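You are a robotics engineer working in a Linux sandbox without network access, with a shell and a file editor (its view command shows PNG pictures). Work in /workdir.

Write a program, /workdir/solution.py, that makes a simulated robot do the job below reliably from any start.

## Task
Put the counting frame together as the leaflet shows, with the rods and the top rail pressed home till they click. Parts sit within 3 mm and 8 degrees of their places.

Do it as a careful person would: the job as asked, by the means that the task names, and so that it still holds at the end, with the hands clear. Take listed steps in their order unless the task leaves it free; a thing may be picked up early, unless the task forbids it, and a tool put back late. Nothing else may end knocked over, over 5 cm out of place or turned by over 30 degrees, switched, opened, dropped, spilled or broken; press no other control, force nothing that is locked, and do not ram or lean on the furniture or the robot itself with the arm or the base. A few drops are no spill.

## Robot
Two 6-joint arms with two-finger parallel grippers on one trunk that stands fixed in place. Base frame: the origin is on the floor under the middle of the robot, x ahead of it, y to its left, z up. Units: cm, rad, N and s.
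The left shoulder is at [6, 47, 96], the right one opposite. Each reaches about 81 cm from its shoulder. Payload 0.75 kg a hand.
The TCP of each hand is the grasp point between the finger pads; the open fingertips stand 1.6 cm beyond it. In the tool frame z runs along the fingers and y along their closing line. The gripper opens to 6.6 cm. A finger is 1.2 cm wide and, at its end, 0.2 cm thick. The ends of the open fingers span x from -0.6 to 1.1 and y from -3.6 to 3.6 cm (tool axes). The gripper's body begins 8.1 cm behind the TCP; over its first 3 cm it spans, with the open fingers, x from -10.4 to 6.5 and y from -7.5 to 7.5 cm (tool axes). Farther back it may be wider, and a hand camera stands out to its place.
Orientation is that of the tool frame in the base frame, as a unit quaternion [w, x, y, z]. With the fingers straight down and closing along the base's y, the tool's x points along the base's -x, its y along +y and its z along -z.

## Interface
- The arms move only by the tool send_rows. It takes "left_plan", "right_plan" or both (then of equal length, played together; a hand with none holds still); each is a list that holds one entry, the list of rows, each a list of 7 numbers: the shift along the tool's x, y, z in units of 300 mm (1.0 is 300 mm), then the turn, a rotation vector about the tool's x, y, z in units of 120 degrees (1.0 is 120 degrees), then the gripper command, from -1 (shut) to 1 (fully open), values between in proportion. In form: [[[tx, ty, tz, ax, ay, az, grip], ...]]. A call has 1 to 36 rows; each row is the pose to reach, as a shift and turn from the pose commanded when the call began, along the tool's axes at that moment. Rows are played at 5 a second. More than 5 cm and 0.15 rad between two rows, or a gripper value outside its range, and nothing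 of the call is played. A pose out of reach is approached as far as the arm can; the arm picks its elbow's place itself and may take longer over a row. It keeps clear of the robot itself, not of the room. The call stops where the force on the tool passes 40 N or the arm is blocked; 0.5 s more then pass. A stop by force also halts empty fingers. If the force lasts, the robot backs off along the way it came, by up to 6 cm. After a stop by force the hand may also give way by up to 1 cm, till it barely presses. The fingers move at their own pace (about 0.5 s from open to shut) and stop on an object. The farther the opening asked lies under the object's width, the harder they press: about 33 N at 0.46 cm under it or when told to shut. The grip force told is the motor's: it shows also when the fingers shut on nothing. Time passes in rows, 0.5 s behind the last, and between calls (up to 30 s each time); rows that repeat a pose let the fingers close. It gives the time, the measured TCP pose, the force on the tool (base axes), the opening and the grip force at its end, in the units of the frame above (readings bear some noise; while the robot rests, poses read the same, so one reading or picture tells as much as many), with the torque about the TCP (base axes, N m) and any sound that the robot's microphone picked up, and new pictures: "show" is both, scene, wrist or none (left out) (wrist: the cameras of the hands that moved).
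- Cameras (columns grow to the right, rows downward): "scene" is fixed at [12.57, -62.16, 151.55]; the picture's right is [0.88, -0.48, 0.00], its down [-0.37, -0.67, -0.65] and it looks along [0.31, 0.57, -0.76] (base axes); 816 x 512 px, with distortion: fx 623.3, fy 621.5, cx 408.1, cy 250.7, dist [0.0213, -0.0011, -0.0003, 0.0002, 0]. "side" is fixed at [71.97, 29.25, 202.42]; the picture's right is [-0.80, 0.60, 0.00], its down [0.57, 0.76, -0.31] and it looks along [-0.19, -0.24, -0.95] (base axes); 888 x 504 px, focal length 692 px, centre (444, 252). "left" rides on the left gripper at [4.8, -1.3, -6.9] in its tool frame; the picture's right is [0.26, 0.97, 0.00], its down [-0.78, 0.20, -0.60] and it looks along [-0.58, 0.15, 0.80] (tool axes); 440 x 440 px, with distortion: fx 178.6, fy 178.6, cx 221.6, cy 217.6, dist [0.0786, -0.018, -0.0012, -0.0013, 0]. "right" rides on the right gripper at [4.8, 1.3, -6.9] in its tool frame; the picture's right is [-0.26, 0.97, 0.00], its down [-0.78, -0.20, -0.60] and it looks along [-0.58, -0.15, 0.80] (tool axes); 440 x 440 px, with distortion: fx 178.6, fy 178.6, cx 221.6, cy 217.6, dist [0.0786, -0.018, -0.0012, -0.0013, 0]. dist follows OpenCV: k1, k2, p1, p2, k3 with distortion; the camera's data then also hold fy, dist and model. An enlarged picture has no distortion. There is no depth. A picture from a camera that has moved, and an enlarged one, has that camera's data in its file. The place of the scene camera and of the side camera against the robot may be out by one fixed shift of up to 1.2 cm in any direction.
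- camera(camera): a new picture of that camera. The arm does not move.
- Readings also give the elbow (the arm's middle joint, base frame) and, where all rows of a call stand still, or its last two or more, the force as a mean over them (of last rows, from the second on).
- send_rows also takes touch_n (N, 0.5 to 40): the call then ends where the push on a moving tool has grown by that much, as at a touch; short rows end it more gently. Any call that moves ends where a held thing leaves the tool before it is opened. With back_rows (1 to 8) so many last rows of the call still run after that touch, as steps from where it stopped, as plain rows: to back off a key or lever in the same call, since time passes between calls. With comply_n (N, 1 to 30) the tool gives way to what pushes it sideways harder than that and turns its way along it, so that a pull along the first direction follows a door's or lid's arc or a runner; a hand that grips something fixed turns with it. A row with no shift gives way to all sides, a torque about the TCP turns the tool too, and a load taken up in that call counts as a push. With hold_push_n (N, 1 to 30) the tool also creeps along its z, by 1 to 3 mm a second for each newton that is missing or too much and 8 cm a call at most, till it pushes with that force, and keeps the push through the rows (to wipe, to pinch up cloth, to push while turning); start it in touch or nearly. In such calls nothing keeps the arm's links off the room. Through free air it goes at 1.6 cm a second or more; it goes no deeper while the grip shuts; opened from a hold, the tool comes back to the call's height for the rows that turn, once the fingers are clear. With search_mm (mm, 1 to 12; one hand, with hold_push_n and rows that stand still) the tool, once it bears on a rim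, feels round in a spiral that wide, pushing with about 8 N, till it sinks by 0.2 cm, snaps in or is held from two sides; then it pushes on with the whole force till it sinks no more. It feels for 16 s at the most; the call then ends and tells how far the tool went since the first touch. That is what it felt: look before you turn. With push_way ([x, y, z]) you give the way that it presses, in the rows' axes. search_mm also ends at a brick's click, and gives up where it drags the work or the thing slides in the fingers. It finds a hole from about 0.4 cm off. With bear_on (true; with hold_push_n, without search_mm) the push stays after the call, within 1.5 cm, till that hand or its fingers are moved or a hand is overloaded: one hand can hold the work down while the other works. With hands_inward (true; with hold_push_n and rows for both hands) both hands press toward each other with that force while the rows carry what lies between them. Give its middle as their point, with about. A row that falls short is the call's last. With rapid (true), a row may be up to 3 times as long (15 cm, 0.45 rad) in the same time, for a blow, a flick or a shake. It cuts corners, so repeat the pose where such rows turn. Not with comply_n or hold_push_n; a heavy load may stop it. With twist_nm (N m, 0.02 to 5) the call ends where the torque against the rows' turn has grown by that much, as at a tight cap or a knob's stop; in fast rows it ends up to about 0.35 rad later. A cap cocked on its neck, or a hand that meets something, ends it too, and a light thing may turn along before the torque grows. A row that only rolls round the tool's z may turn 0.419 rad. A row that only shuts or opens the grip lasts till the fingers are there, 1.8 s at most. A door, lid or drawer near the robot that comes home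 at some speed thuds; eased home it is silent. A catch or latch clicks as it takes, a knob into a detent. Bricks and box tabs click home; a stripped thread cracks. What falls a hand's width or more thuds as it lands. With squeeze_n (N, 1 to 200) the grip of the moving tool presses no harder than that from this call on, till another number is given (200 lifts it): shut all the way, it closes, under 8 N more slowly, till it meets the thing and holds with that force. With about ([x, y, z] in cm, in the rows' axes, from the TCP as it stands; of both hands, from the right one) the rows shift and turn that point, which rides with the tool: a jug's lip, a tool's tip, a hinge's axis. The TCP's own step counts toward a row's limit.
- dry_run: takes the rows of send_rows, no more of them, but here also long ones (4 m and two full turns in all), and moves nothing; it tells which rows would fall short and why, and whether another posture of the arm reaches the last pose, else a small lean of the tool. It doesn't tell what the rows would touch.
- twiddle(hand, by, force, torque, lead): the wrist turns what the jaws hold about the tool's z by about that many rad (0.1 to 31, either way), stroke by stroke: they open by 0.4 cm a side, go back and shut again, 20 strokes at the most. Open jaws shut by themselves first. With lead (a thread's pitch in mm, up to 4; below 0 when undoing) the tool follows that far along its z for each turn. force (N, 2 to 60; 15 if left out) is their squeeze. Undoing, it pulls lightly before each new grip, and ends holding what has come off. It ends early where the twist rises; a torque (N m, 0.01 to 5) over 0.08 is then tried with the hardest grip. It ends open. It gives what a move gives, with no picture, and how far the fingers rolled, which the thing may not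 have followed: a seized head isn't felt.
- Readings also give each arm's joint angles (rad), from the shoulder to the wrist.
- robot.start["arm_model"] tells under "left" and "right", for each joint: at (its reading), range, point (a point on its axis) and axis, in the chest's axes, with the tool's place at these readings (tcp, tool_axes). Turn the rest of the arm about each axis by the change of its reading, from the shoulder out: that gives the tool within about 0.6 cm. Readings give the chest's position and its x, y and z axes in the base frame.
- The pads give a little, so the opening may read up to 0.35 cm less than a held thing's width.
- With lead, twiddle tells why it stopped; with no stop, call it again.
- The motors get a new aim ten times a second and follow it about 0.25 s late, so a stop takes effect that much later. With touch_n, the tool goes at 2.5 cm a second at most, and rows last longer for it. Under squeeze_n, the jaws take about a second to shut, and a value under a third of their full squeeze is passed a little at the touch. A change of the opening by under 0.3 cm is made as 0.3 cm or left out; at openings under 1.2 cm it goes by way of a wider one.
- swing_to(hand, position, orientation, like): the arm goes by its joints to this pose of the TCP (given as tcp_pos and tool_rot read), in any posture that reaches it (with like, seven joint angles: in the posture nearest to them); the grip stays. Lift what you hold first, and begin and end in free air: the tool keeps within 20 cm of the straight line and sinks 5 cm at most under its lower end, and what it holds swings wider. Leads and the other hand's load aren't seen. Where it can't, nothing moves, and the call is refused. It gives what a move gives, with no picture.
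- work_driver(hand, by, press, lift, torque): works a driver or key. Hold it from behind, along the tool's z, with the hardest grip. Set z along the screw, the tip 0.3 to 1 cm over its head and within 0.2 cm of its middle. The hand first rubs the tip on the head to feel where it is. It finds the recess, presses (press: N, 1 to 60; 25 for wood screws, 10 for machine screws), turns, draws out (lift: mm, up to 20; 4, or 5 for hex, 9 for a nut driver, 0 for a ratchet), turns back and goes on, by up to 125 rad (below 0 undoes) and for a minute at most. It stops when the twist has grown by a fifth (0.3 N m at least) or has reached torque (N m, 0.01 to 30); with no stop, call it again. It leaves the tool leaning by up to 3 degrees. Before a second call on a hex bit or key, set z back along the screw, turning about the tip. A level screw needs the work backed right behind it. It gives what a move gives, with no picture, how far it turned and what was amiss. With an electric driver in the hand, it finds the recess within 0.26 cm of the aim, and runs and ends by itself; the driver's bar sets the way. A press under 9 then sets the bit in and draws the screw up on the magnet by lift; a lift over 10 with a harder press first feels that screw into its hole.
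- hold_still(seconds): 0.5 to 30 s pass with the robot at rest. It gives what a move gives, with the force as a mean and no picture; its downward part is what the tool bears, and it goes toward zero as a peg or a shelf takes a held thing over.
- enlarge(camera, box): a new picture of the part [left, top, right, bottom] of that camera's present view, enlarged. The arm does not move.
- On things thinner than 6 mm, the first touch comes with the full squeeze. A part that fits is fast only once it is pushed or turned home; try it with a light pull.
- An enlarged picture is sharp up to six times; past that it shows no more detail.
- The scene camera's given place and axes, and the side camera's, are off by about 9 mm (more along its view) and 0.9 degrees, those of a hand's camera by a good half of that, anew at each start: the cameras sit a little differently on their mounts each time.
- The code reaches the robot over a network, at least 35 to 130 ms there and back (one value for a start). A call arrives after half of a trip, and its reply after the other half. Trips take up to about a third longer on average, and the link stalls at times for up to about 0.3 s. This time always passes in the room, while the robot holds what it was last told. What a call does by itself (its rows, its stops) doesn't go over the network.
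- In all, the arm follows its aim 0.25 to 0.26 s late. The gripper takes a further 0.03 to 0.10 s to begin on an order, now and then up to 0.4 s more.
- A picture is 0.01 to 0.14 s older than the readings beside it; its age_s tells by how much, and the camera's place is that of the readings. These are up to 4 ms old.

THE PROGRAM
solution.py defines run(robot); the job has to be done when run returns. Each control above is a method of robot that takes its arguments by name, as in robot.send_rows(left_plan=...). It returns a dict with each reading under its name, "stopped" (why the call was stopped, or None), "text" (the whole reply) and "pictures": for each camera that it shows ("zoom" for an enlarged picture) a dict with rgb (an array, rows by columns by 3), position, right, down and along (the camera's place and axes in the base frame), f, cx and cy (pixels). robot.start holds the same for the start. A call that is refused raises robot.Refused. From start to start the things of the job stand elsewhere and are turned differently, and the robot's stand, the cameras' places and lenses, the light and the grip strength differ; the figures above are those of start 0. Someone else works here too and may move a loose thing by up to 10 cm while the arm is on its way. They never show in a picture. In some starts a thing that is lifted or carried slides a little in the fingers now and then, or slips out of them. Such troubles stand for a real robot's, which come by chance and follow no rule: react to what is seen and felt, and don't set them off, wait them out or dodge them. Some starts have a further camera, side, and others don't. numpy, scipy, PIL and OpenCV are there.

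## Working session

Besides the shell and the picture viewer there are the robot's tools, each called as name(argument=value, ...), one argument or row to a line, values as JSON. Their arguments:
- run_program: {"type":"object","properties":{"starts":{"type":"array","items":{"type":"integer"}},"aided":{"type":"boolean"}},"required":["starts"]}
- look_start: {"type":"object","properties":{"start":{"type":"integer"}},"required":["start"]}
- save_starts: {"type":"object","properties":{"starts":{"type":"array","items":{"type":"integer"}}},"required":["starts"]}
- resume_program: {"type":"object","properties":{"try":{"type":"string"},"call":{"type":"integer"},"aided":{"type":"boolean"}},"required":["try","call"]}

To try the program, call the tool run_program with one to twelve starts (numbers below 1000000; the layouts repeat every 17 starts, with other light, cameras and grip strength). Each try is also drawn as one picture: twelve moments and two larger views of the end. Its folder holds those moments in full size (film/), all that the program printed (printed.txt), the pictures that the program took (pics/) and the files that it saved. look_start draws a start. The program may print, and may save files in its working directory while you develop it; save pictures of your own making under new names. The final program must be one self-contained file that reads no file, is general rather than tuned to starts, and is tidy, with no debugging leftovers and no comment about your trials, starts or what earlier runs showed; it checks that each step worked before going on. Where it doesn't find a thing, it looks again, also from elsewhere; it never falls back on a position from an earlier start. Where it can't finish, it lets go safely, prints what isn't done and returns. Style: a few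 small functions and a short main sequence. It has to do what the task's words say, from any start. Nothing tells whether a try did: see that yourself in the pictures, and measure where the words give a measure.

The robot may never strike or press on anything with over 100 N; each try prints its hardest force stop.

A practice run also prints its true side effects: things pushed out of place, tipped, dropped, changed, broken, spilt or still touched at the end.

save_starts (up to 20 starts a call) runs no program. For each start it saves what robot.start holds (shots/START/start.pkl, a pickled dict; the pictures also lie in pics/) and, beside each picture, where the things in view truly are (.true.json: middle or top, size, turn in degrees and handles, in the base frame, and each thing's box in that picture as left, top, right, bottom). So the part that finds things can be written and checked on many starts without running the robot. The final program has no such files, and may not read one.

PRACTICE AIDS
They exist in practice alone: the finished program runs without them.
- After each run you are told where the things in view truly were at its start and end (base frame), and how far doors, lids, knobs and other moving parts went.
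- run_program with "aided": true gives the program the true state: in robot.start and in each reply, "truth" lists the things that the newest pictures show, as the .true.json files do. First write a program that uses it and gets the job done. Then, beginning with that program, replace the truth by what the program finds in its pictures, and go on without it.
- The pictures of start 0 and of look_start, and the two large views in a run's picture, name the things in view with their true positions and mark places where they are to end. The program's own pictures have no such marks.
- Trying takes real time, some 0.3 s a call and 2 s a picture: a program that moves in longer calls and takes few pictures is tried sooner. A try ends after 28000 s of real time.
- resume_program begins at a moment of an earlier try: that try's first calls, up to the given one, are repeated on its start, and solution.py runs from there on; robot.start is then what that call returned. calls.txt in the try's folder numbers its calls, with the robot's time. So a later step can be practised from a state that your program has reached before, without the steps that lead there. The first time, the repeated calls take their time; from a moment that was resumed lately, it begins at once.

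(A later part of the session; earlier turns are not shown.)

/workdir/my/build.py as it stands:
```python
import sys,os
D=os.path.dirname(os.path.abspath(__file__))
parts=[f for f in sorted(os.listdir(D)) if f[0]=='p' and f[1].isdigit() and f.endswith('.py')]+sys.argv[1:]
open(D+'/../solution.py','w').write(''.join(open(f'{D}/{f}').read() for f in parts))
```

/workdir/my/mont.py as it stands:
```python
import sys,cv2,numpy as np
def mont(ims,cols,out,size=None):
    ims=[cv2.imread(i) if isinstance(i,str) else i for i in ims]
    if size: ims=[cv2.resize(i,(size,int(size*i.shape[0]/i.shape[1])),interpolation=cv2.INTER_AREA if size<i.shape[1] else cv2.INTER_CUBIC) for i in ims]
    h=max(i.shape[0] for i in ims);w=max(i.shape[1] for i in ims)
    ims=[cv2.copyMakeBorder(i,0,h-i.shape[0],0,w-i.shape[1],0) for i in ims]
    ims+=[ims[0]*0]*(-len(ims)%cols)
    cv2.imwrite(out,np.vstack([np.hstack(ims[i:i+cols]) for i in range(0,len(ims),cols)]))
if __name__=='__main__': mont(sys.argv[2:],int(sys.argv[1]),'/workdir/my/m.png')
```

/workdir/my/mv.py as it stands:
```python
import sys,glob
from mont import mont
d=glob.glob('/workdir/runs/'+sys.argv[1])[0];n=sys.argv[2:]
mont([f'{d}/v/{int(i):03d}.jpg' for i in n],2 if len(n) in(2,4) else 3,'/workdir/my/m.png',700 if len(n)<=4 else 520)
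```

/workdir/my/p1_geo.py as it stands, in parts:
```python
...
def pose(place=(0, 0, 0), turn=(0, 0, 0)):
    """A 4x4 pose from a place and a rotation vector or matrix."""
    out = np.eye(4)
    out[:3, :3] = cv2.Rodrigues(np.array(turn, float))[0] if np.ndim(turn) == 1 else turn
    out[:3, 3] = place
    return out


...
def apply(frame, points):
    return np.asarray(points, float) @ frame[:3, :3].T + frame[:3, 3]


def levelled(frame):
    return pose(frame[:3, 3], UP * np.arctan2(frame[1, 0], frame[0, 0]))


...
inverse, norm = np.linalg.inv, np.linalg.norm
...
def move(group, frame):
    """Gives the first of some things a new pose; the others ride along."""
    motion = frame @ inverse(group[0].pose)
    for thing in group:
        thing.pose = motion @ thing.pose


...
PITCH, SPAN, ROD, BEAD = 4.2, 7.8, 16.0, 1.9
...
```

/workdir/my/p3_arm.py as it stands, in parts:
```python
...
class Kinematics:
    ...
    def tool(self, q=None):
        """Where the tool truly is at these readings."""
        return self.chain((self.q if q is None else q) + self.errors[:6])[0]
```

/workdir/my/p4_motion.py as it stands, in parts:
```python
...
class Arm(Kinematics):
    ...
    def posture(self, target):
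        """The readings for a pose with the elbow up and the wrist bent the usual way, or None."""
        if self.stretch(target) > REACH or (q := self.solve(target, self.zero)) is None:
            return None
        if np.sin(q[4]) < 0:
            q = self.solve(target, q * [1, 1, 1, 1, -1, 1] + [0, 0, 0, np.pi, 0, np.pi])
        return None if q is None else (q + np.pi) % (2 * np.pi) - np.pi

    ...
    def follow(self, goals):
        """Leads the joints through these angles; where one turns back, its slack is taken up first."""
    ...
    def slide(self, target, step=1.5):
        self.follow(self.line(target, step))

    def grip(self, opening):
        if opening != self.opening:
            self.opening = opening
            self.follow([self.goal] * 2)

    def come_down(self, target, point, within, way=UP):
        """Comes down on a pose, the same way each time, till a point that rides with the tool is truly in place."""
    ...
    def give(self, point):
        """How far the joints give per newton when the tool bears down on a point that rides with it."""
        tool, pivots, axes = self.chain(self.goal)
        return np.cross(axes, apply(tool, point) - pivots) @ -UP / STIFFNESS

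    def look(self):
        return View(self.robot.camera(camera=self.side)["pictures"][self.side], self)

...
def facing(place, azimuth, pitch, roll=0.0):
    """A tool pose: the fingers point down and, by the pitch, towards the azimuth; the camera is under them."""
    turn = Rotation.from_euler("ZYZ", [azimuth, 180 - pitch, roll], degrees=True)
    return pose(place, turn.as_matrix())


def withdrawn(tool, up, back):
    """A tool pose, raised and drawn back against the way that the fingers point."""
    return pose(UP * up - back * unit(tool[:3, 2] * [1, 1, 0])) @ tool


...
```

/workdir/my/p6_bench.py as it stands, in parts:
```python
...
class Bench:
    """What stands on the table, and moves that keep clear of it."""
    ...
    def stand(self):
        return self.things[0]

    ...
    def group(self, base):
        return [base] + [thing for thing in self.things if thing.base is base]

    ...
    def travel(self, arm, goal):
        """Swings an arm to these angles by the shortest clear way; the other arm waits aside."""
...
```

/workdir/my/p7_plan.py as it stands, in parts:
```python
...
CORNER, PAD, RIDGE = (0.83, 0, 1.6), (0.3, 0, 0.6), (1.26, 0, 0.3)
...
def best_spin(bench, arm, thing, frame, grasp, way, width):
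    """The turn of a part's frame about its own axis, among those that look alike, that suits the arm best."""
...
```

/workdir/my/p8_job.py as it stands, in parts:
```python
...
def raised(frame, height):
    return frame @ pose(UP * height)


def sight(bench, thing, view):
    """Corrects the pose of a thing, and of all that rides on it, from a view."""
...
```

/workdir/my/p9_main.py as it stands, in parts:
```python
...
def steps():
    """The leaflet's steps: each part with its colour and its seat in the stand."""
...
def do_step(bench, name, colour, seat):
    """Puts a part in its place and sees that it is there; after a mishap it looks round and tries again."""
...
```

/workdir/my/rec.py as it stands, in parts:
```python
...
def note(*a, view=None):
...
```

```bash
cd /workdir/runs; for s in 14 15 8; do echo "== $s"; grep -E "INSPECT rod|\] press|snap" 020_start$s/log.txt | cut -c1-110 | head -32; done; cat ../my/t_surv.py ../my/x_only.py ../my/summ.py
```

```text
== 14
[57] INSPECT rod 0.88 [ 0.04 -0.    0.02  0.    0.    0.  ] v9
[63] press 4 [ 0.15 -0.12  0.13] [ 0.61 -0.27 -0.11] [ 0.  -0.7  7.9]
[64] press 8 [ 0.13 -0.12  0.11] [ 0.58  0.02 -0.27] [-1.6  0.9 12.3]
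[65] TEXT heard: snap
[65] press 12 [ 0.09 -0.15  0.02] [-0.01 -0.18 -0.52] [ 0.9 -0.1 16.2]
[70] INSPECT rod 0.85 [ 0.01 -0.   -0.08  0.    0.    0.  ] v12
[94] INSPECT rod 0.69 [ 0.2   0.03 -0.19  0.    0.    0.  ] v21
[100] press 4 [-0.16  0.17  0.08] [ 0.53 -0.09  0.61] [0.1 1.5 7.3]
[101] press 8 [-0.16  0.15  0.03] [0.21 0.16 1.  ] [-2.1 -1.6 10.6]
[102] TEXT heard: snap
[102] press 12 [-0.18  0.   -0.2 ] [-0.71  0.26  0.38] [-1.9 -2.8 13.9]
[107] INSPECT rod 0.86 [-0.   0.  -0.1  0.   0.   0. ] v24
[131] INSPECT rod 0.89 [-0.   -0.    0.03  0.    0.    0.  ] v33
[137] press 4 [-0.    0.1   0.01] [ 0.42 -0.4   0.32] [ 0.1 -0.6  8.8]
[138] TEXT heard: snap
[138] press 8 [-0.01  0.07 -0.07] [0.62 0.08 0.28] [3.2 4.9 9.5]
[144] INSPECT rod 0.88 [-0.01 -0.   -0.07  0.    0.    0.  ] v36
== 15
[64] INSPECT rod 0.26 [0.12 0.02 0.07 0.   0.   0.  ] v13
[66] INSPECT rod 0.66 [ 0.13  0.08 -0.2   0.    0.    0.  ] v15
[74] press 4 [-0.09  0.01 -0.18] [-0.13  0.19  0.59] [2.8 4.7 5.6]
[75] press 8 [-0.26  0.15 -0.24] [0.04 0.4  0.99] [ 0.2  1.7 11. ]
[76] press 12 [-0.36  0.23 -0.27] [0.68 1.11 0.54] [-1.   1.3 13.5]
[77] press 16 [-0.36  0.24 -0.27] [0.84 1.14 0.65] [-2.9 -5.4 20.4]
[78] press 20 [-0.35  0.23 -0.28] [0.39 1.65 0.42] [-6.8 -9.4 22.7]
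[79] press 24 [-0.35  0.25 -0.29] [ 1.35  2.25 -0.1 ] [-0.8  0.3 25.8]
[80] press 28 [-0.34  0.26 -0.3 ] [1.64 2.48 0.14] [-2.9 -4.6 29. ]
[81] TEXT heard: snap
[81] press 32 [ 0.54 -0.63 -0.32] [ 1.27  2.6  -1.82] [ 2.2 -3.9 32.5]
[87] INSPECT rod 0.87 [ 0.01 -0.   -0.09  0.    0.    0.  ] v18
[112] INSPECT rod 0.83 [0.01 0.   0.03 0.   0.   0.  ] v27
[119] press 4 [-0.21  0.17 -0.31] [-0.33  0.41  0.74] [-1.4 -0.4  7.3]
[120] press 8 [-0.34  0.17 -0.4 ] [-0.52  1.21  1.25] [-5.1 -4.9 10.6]
[121] press 12 [-0.18  0.09 -0.39] [-0.76  0.5   0.52] [ 4.6  2.8 12.6]
[122] TEXT heard: snap
[122] press 16 [-0.19  0.09 -0.41] [-0.71  0.53  0.77] [ 4.9  5.  14.9]
[127] INSPECT rod 0.85 [ 0.01  0.   -0.11  0.    0.    0.  ] v30
[154] INSPECT rod 0.89 [ 0.02 -0.    0.02  0.    0.    0.  ] v39
[161] press 4 [-0.06  0.03  0.05] [-0.13 -0.22  0.27] [2.6 3.4 7.4]
[162] TEXT heard: snap
[162] press 8 [-0.07  0.02 -0.08] [-0.03 -0.09  0.07] [ 2.8  2.3 11. ]
[168] INSPECT rod 0.89 [-0.   -0.   -0.05  0.    0.    0.  ] v42
[692] press 4 [0.13 0.02 0.03] [ 0.09 -0.34 -0.14] [-6.9 -6.   6. ]
[693] press 8 [0.15 0.01 0.01] [ 0.09 -0.34 -0.14] [-2.2 -2.7 10.7]
[694] TEXT heard: snap
[694] press 12 [ 0.15 -0.02 -0.1 ] [ 0.2  -0.1  -0.05] [-1.6 -0.7 11.8]
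== 8
[56] INSPECT rod 0.86 [0.06 0.   0.02 0.   0.   0.  ] v9
[63] press 4 [-0.17  0.16  0.17] [0.33 0.09 0.29] [-3.6 -3.8  9.2]
[64] TEXT heard: snap
[64] press 8 [-0.09  0.08  0.08] [0.23 0.02 0.41] [-2.5 -2.9 13.5]
[69] INSPECT rod 0.84 [ 0.01 -0.   -0.08  0.    0.    0.  ] v12
[93] INSPECT rod 0.83 [0.01 0.   0.07 0.   0.   0.  ] v21
[100] press 4 [-0.02 -0.14 -0.17] [-0.6   0.63 -0.2 ] [0.4 1.3 8.2]
[101] press 8 [-0.05 -0.23 -0.35] [-0.85  0.84 -0.33] [ 2.8  1.8 10.7]
[102] press 12 [-0.07 -0.23 -0.39] [-0.65  1.08 -0.35] [ 0.3  2.  14. ]
[103] press 16 [-0.11 -0.22 -0.39] [-0.58  1.24 -0.55] [ 1.2 -0.1 18. ]
[104] press 20 [-0.1  -0.23 -0.39] [-0.58  1.24 -0.55] [-0.4 -0.6 20.9]
[105] press 24 [-0.1  -0.23 -0.39] [-0.39  1.43 -0.9 ] [ 0.6  0.6 24.9]
[106] press 28 [-0.1  -0.24 -0.39] [-0.59  1.53 -0.94] [ 2.1  0.8 29.2]
[107] press 32 [-0.08 -0.23 -0.39] [-0.31  1.64 -0.77] [ 0.3  0.4 31.5]
[108] press 36 [-0.1  -0.23 -0.39] [-0.4   1.9  -0.78] [ 1.8  2.5 35.4]
[113] INSPECT rod 0.83 [-0.05 -0.01  0.2   0.    0.    0.  ] v24
[120] press 4 [-0.   -0.31 -0.83] [-1.22  1.5  -0.88] [ 0.8 -1.2  2.8]
[121] press 8 [-0.15 -0.37 -1.51] [-1.86  2.98 -0.48] [1.6 0.6 2.4]
[126] INSPECT rod 0.51 [0.19 0.03 0.03 0.   0.   0.  ] v27
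[128] INSPECT rod 0.32 [ 0.07 -0.02  0.02  0.    0.    0.  ] v29
[130] INSPECT rod 0.88 [0.1  0.05 0.28 0.   0.   0.  ] v31
[137] press 4 [-0.12  0.06  0.15] [0.47 0.05 0.02] [-0.7 -1.6  8. ]
[138] press 8 [-0.22  0.13  0.11] [0.26 0.02 0.65] [-0.6  0.8 10.4]
[139] TEXT heard: snap
[139] press 12 [-0.18  0.06  0.06] [0.12 0.21 0.07] [-1.7 -2.6 16.1]
[144] INSPECT rod 0.85 [-0.    0.   -0.08  0.    0.    0.  ] v34
[169] INSPECT rod 0.86 [0.04 0.   0.03 0.   0.   0.  ] v43
[175] press 4 [-0.06  0.06  0.04] [ 0.04 -0.33 -0.1 ] [-0.5 -0.7  9.7]
[176] press 8 [-0.07  0.07  0.04] [ 0.07 -0.31  0.16] [ 3.7  4.7 13. ]
[177] TEXT heard: snap
[177] press 12 [-0.07 -0.04 -0.03] [ 0.11 -0.03 -0.28] [ 3.9  2.9 16.2]
[183] INSPECT rod 0.88 [-0.   -0.   -0.07  0.    0.    0.  ] v46
import dev
from dev import *
dev.note=lambda *a,**k:print(*[round(float(x),2) if isinstance(x,(float,np.floating)) else x for x in a if not isinstance(x,np.ndarray)],end='; ') if a[0].startswith('FOUND') else 0
for run in sys.argv[1:]:
    t0=time.time();R,arms,V=allviews(run,34);V=V[:14];B=Bench(R);B.arms=[arms['right'],arms['left']];B.active=B.arms[0];B.calibrate(V);B.find_rods(V);print('\n==',run,len(B.things),round(B.table,2),B.stand.place,round(time.time()-t0))
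ONLY=[0,1,2,3,4,15,16,19]
import sys,glob,re
for d in sorted(glob.glob('/workdir/runs/'+sys.argv[1]+'*'),key=lambda d:int(re.findall(r'start(\d+)',d)[0])):
    L=open(d+'/log.txt').read().split('\n');out=[];name=''
    for i,l in enumerate(L):
        w=l.split()
        if len(w)<2: continue
        if w[1]=='lowered': name=w[2]
        if w[1]=='BLOCKED': out.append(w[0]+'B:'+name)
        if w[1] in('MISSED','STOP','REFUSED') or 'Error' in l: out.append('\n    '+l[:150])
        if w[1:3]==['plan','press']: pass
    sn=[next((x.split()[2] for x in L[i:i+2] if ' press ' in x),'-') for i,l in enumerate(L) if 'snap' in l]
    last=[l for l in L if 'INSPECT' in l][-1:] 
    print(d.split('/')[-1],'snaps',','.join(sn),'presses',sum('plan press' in l for l in L),'relays',sum('RELAY' in l for l in L),*last,*out)
```

```bash
cd /workdir/my
cat > x_probe.py <<'E'


def run(robot):
    bench = Bench(robot)
    name, colour, seat = steps()[1]
    if not do_step(bench, name, colour, seat):
        return
    arm, rod = bench.active, bench.things[-1]
    arm.grip(0)
    for label, pitch, roll, finger in (("ridge", 70, 0, RIDGE), ("face-90", 61.4, -90, (0.3, 0.91, 0.3)), ("face+90", 61.4, 90, (0.3, -0.91, 0.3))):
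        grasp = facing((0, 0, 0), 0, pitch, roll) @ pose(-np.array(finger))
        score, frame = best_spin(bench, arm, rod, levelled(raised(rod.pose, ROD)), grasp, [(3, 0), (0, 0)], 0)
        note("PROBE", label, score, frame[:2, 0])
        bench.travel(arm, arm.posture(withdrawn(frame @ grasp, 3, 0)))
        rel, before = inverse(bench.stand.pose) @ frame, bench.stand.pose
        sight(bench, bench.stand, arm.look())
        frame = bench.stand.pose @ rel
        offs = [(0, y) for y in (0, 0.2, 0.4, 0.6, 0.85, -0.2, -0.4, -0.6, -0.85)] + [(x, 0) for x in (-1, -0.5, 0.5, 1, 1.5)]
        for off in offs[:1] + offs[2::2] if roll > 0 else offs:
            at = frame @ pose([*off, 0])
            arm.come_down(withdrawn(at @ grasp, 0.6, 0), finger, 0.1)
            arm.slide(withdrawn(at @ grasp, -0.1, 0), 0.3)
            trim, out = arm.trim, []
            for force in (3, 8, 14):
                arm.trim = trim + force * arm.give(finger)
                arm.follow([arm.goal] * 2)
                out.append(apply(inverse(frame) @ arm.tool(), finger))
                if out[-1][2] < -0.9:
                    break
            note("  probe", off, *out, arm.force)
            arm.trim = trim
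            arm.follow([arm.goal] * 2)
            arm.slide(withdrawn(at @ grasp, 1.6, 0))
        arm.slide(withdrawn(frame @ grasp, 3, 0))
        move(bench.group(bench.stand), before)
E
python build.py x_probe.py rec.py
```

```text
(no output)
```

run_program(
  starts=[11],
  aided=true,
)

```text
start 11: the program ran to its end; ended at 537 s after 343 calls; force stops 0; side effects: none; picture: runs/021_start11/film.png
truly, at the start (base frame, cm): counting frame stand middle [48.0, -2.1, 81.6], turned -86.0 degrees; yellow counting bead middle [46.8, 23.7, 73.9], turned 99.0 degrees; yellow counting bead middle [30.6, -32.9, 73.9], turned -32.0 degrees; yellow counting bead middle [50.6, 14.2, 73.9], turned -69.0 degrees; yellow counting bead middle [34.4, 15.5, 73.9], turned -158.0 degrees; red counting bead middle [27.6, 12.2, 73.9], turned -105.0 degrees; yellow counting bead middle [38.8, -35.4, 73.9], turned -46.0 degrees; yellow counting bead middle [37.3, 27.0, 73.9], turned -31.0 degrees; yellow counting bead middle [30.7, 5.8, 73.9], turned 12.0 degrees; green counting bead middle [28.0, -24.7, 73.9], turned 28.0 degrees; red counting bead middle [38.9, -28.1, 73.9], turned 73.0 degrees; yellow counting bead middle [42.6, 15.9, 73.9], turned 52.0 degrees; yellow counting bead middle [27.0, 21.2, 73.9], turned 83.0 degrees; yellow counting bead middle [37.5, -17.7, 73.9], turned 136.0 degrees; yellow counting bead middle [49.8, -18.0, 73.9], turned 100.0 degrees; red counting bead middle [64.4, 19.3, 73.9], turned -51.0 degrees
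truly, at the end (base frame, cm): counting frame stand middle [47.9, -2.1, 81.6], turned -86.0 degrees; yellow counting bead middle [46.8, 23.7, 73.9], turned 99.0 degrees; yellow counting bead middle [30.6, -32.9, 73.9], turned -32.0 degrees; yellow counting bead middle [50.6, 14.2, 73.9], turned -69.0 degrees; yellow counting bead middle [34.4, 15.5, 73.9], turned -158.0 degrees; red counting bead middle [27.6, 12.2, 73.9], turned -105.0 degrees; yellow counting bead middle [38.8, -35.4, 73.9], turned -46.0 degrees; yellow counting bead middle [37.3, 27.0, 73.9], turned -31.0 degrees; yellow counting bead middle [30.7, 5.8, 73.9], turned 12.0 degrees; green counting bead middle [28.0, -24.7, 73.9], turned 28.0 degrees; red counting bead middle [38.9, -28.1, 73.9], turned 73.0 degrees; yellow counting bead middle [42.6, 15.9, 73.9], turned 52.0 degrees; yellow counting bead middle [27.0, 21.2, 73.9], turned 83.0 degrees; yellow counting bead middle [37.5, -17.7, 73.9], turned 136.0 degrees; yellow counting bead middle [49.8, -18.0, 73.9], turned 100.0 degrees; red counting bead middle [64.4, 19.3, 73.9], turned -51.0 degrees
```

```bash
cd /workdir/runs; grep -v come_down 021_start11/log.txt | cut -c1-150 | tail -52; cd ../my; python mv.py 021_start11 13 14 15
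```

```text
[54] sight stand 0.94 [ 0.12 -0.06 -0.03] [ 0.66 -0.35] v8
[54] INSPECT rod 0.85 [-0.   -0.    0.07  0.    0.    0.  ] v9
[54] plan press 1.0 right [0.6 0.8]
[57] sight stand 0.85 [-0.19 -0.16 -0.15] [1.27 0.53] v10
[61] press 4 [-0.06 -0.05 -0.17] [-0.28  0.25 -0.14] [-2.3  0.3  6.9]
[62] press 8 [-0.01 -0.16 -0.22] [-0.53  0.13 -0.09] [-0.9  0.5 11.7]
[63] TEXT heard: snap
[63] press 12 [ 0.05 -0.19 -0.26] [-0.58  0.04 -0.68] [ 5.2  5.9 14.6]
[68] TRUE stand [47.9, -2.1, 81.6] 0
[68] sight stand 0.94 [-0.06 -0.02 -0.02] [ 0.64 -0.43] v11
[68] INSPECT rod 0.88 [-0.01 -0.   -0.06  0.    0.    0.  ] v12
[69] PROBE ridge 1.0 [0.59 0.81]
[71] sight stand 0.8 [-0.16 -0.08 -0.24] [ 0.78 -0.34] v13
[78]   probe (0, 0) [-0.05 -0.16  0.02] [-0.06 -0.15 -0.01] [-0.03 -0.14 -0.03] [ 5.1  4.7 17. ]
[85]   probe (0, 0.2) [-0.01  0.22 -0.04] [-0.    0.21 -0.04] [ 0.01  0.22 -0.06] [-1.2 -0.8 17.2]
[92]   probe (0, 0.4) [ 0.01  0.29 -0.04] [ 0.01  0.3  -0.05] [-0.02  0.32 -0.07] [ 0.7  1.7 18.1]
[99]   probe (0, 0.6) [ 0.02  0.64 -0.04] [ 0.01  0.65 -0.05] [ 0.01  0.63 -0.06] [-1.4 -2.3 17.3]
[105]   probe (0, 0.85) [-0.15  1.07 -0.89] [-0.41  1.07 -1.71] [1.2 1.  4.1]
[112]   probe (0, -0.2) [-0.02 -0.21 -0.02] [-0.02 -0.2  -0.02] [-0.03 -0.19 -0.04] [-0.4  1.1 19.1]
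[119]   probe (0, -0.4) [ 0.07 -0.36 -0.04] [ 0.06 -0.37 -0.06] [ 0.06 -0.38 -0.07] [-0.1  1.7 17.7]
[129]   probe (0, -0.6) [-0.05 -0.57 -0.03] [-0.04 -0.55 -0.04] [-0.04 -0.59 -0.04] [-5.  -3.1 16. ]
[137]   probe (0, -0.85) [-0.09 -1.01 -0.34] [-0.32 -1.08 -1.41] [1.7 0.4 4.4]
[144]   probe (-1, 0) [-0.95 -0.04  0.15] [-0.96 -0.02  0.12] [-0.98 -0.01  0.09] [ 2.   2.6 15.8]
[151]   probe (-0.5, 0) [-0.43 -0.11  0.04] [-0.43 -0.09  0.03] [-0.43 -0.08  0.02] [-2.1 -1.2 17. ]
[158]   probe (0.5, 0) [ 0.49 -0.07 -0.1 ] [ 0.49 -0.06 -0.1 ] [ 0.49 -0.03 -0.11] [ 0.2  1.8 18.6]
[167]   probe (1, 0) [ 0.96 -0.13 -0.16] [ 0.94 -0.12 -0.17] [ 0.95 -0.11 -0.18] [-3.  -2.  16.4]
[174]   probe (1.5, 0) [ 1.44 -0.01 -0.27] [ 1.44 -0.02 -0.28] [ 1.42 -0.   -0.29] [ 0.   2.7 17.4]
[177] PROBE face-90 0.99 [0.47 0.88]
[180] sight stand 0.92 [-0.16 -0.26 -0.18] [ 1.23 -0.74] v14
[186]   probe (0, 0) [ 0.09 -0.11 -0.17] [ 0.06 -0.11 -0.18] [ 0.06 -0.12 -0.19] [-1.9 -1.4 16.5]
[194]   probe (0, 0.2) [-0.01  0.17 -0.19] [-0.01  0.14 -0.2 ] [-0.05  0.18 -0.21] [-2.3 -1.1 15.4]
[201]   probe (0, 0.4) [-0.01  0.47 -0.15] [-0.02  0.46 -0.16] [-0.03  0.44 -0.18] [-0.6 -0.9 15.9]
[208]   probe (0, 0.6) [-0.01  0.62 -0.18] [-0.01  0.59 -0.19] [ 0.01  0.6  -0.2 ] [-2.4 -2.8 16.7]
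[215]   probe (0, 0.85) [ 0.01  0.87 -0.18] [-0.02  0.89 -0.19] [-0.05  0.89 -0.18] [-2.6 -1.1 16.6]
[222]   probe (0, -0.2) [-0.06 -0.34 -0.19] [-0.09 -0.33 -0.2 ] [-0.11 -0.33 -0.2 ] [-3.4 -0.5 15.3]
[230]   probe (0, -0.4) [-0.15 -0.4  -0.18] [-0.16 -0.38 -0.19] [-0.16 -0.4  -0.2 ] [ 0.   1.3 16.6]
[237]   probe (0, -0.6) [-0.1  -0.38 -0.16] [-0.11 -0.39 -0.17] [-0.08 -0.42 -0.18] [-0.1 -1.5 16.7]
[244]   probe (0, -0.85) [-0.04 -0.72 -0.19] [-0.03 -0.72 -0.19] [-0.02 -0.73 -0.19] [ 1.5  0.7 16.2]
[251]   probe (-1, 0) [-1.06 -0.03 -0.07] [-1.07 -0.04 -0.07] [-1.07 -0.08 -0.1 ] [ 1.8  2.4 15.4]
[259]   probe (-0.5, 0) [-0.51  0.08 -0.11] [-0.53  0.07 -0.12] [-0.51  0.07 -0.13] [-1.6  2.8 16.7]
[267]   probe (0.5, 0) [ 0.39 -0.12 -0.21] [ 0.37 -0.1  -0.19] [ 0.34 -0.1  -0.2 ] [-0.1  0.5 16.1]
[275]   probe (1, 0) [ 0.93 -0.04 -0.22] [ 0.9  -0.03 -0.23] [ 0.91 -0.05 -0.24] [ 0.8  0.4 16.5]
[282]   probe (1.5, 0) [ 1.38 -0.03 -0.43] [ 1.35 -0.02 -0.44] [ 1.38 -0.06 -0.45] [ 3.5  3.2 15. ]
[285] PROBE face+90 0.99 [0.47 0.88]
[287] sight stand 0.82 [-0.16 -0.37  0.07] [1.68 0.57] v15
[293]   probe (0, 0) [-0.08 -0.04 -0.44] [-0.1  -0.04 -0.45] [-0.14 -0.01 -0.45] [-0.4  0.5 14.2]
[300]   probe (0, 0.4) [-0.06  0.42 -0.42] [-0.06  0.41 -0.43] [-0.09  0.44 -0.44] [-0.3  2.  14.3]
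[308]   probe (0, 0.85) [-0.09  0.82 -0.42] [-0.08  0.8  -0.42] [-0.11  0.82 -0.43] [ 1.6  3.4 14.7]
[315]   probe (0, -0.4) [-0.08 -0.46 -0.45] [-0.09 -0.43 -0.46] [-0.1  -0.44 -0.47] [-3.5 -2.5 15.2]
[324]   probe (0, -0.85) [-0.06 -0.86 -0.46] [-0.06 -0.9  -0.46] [-0.05 -0.9  -0.47] [ 1.1  0.5 16.2]
[333]   probe (-0.5, 0) [-0.55 -0.08 -0.39] [-0.59 -0.05 -0.4 ] [-0.62 -0.07 -0.41] [-1.1  1.1 15.1]
[340]   probe (1, 0) [ 0.9  -0.04 -0.48] [ 0.91 -0.03 -0.49] [ 0.9  -0.04 -0.5 ] [ 1.6  0.4 14.7]
```

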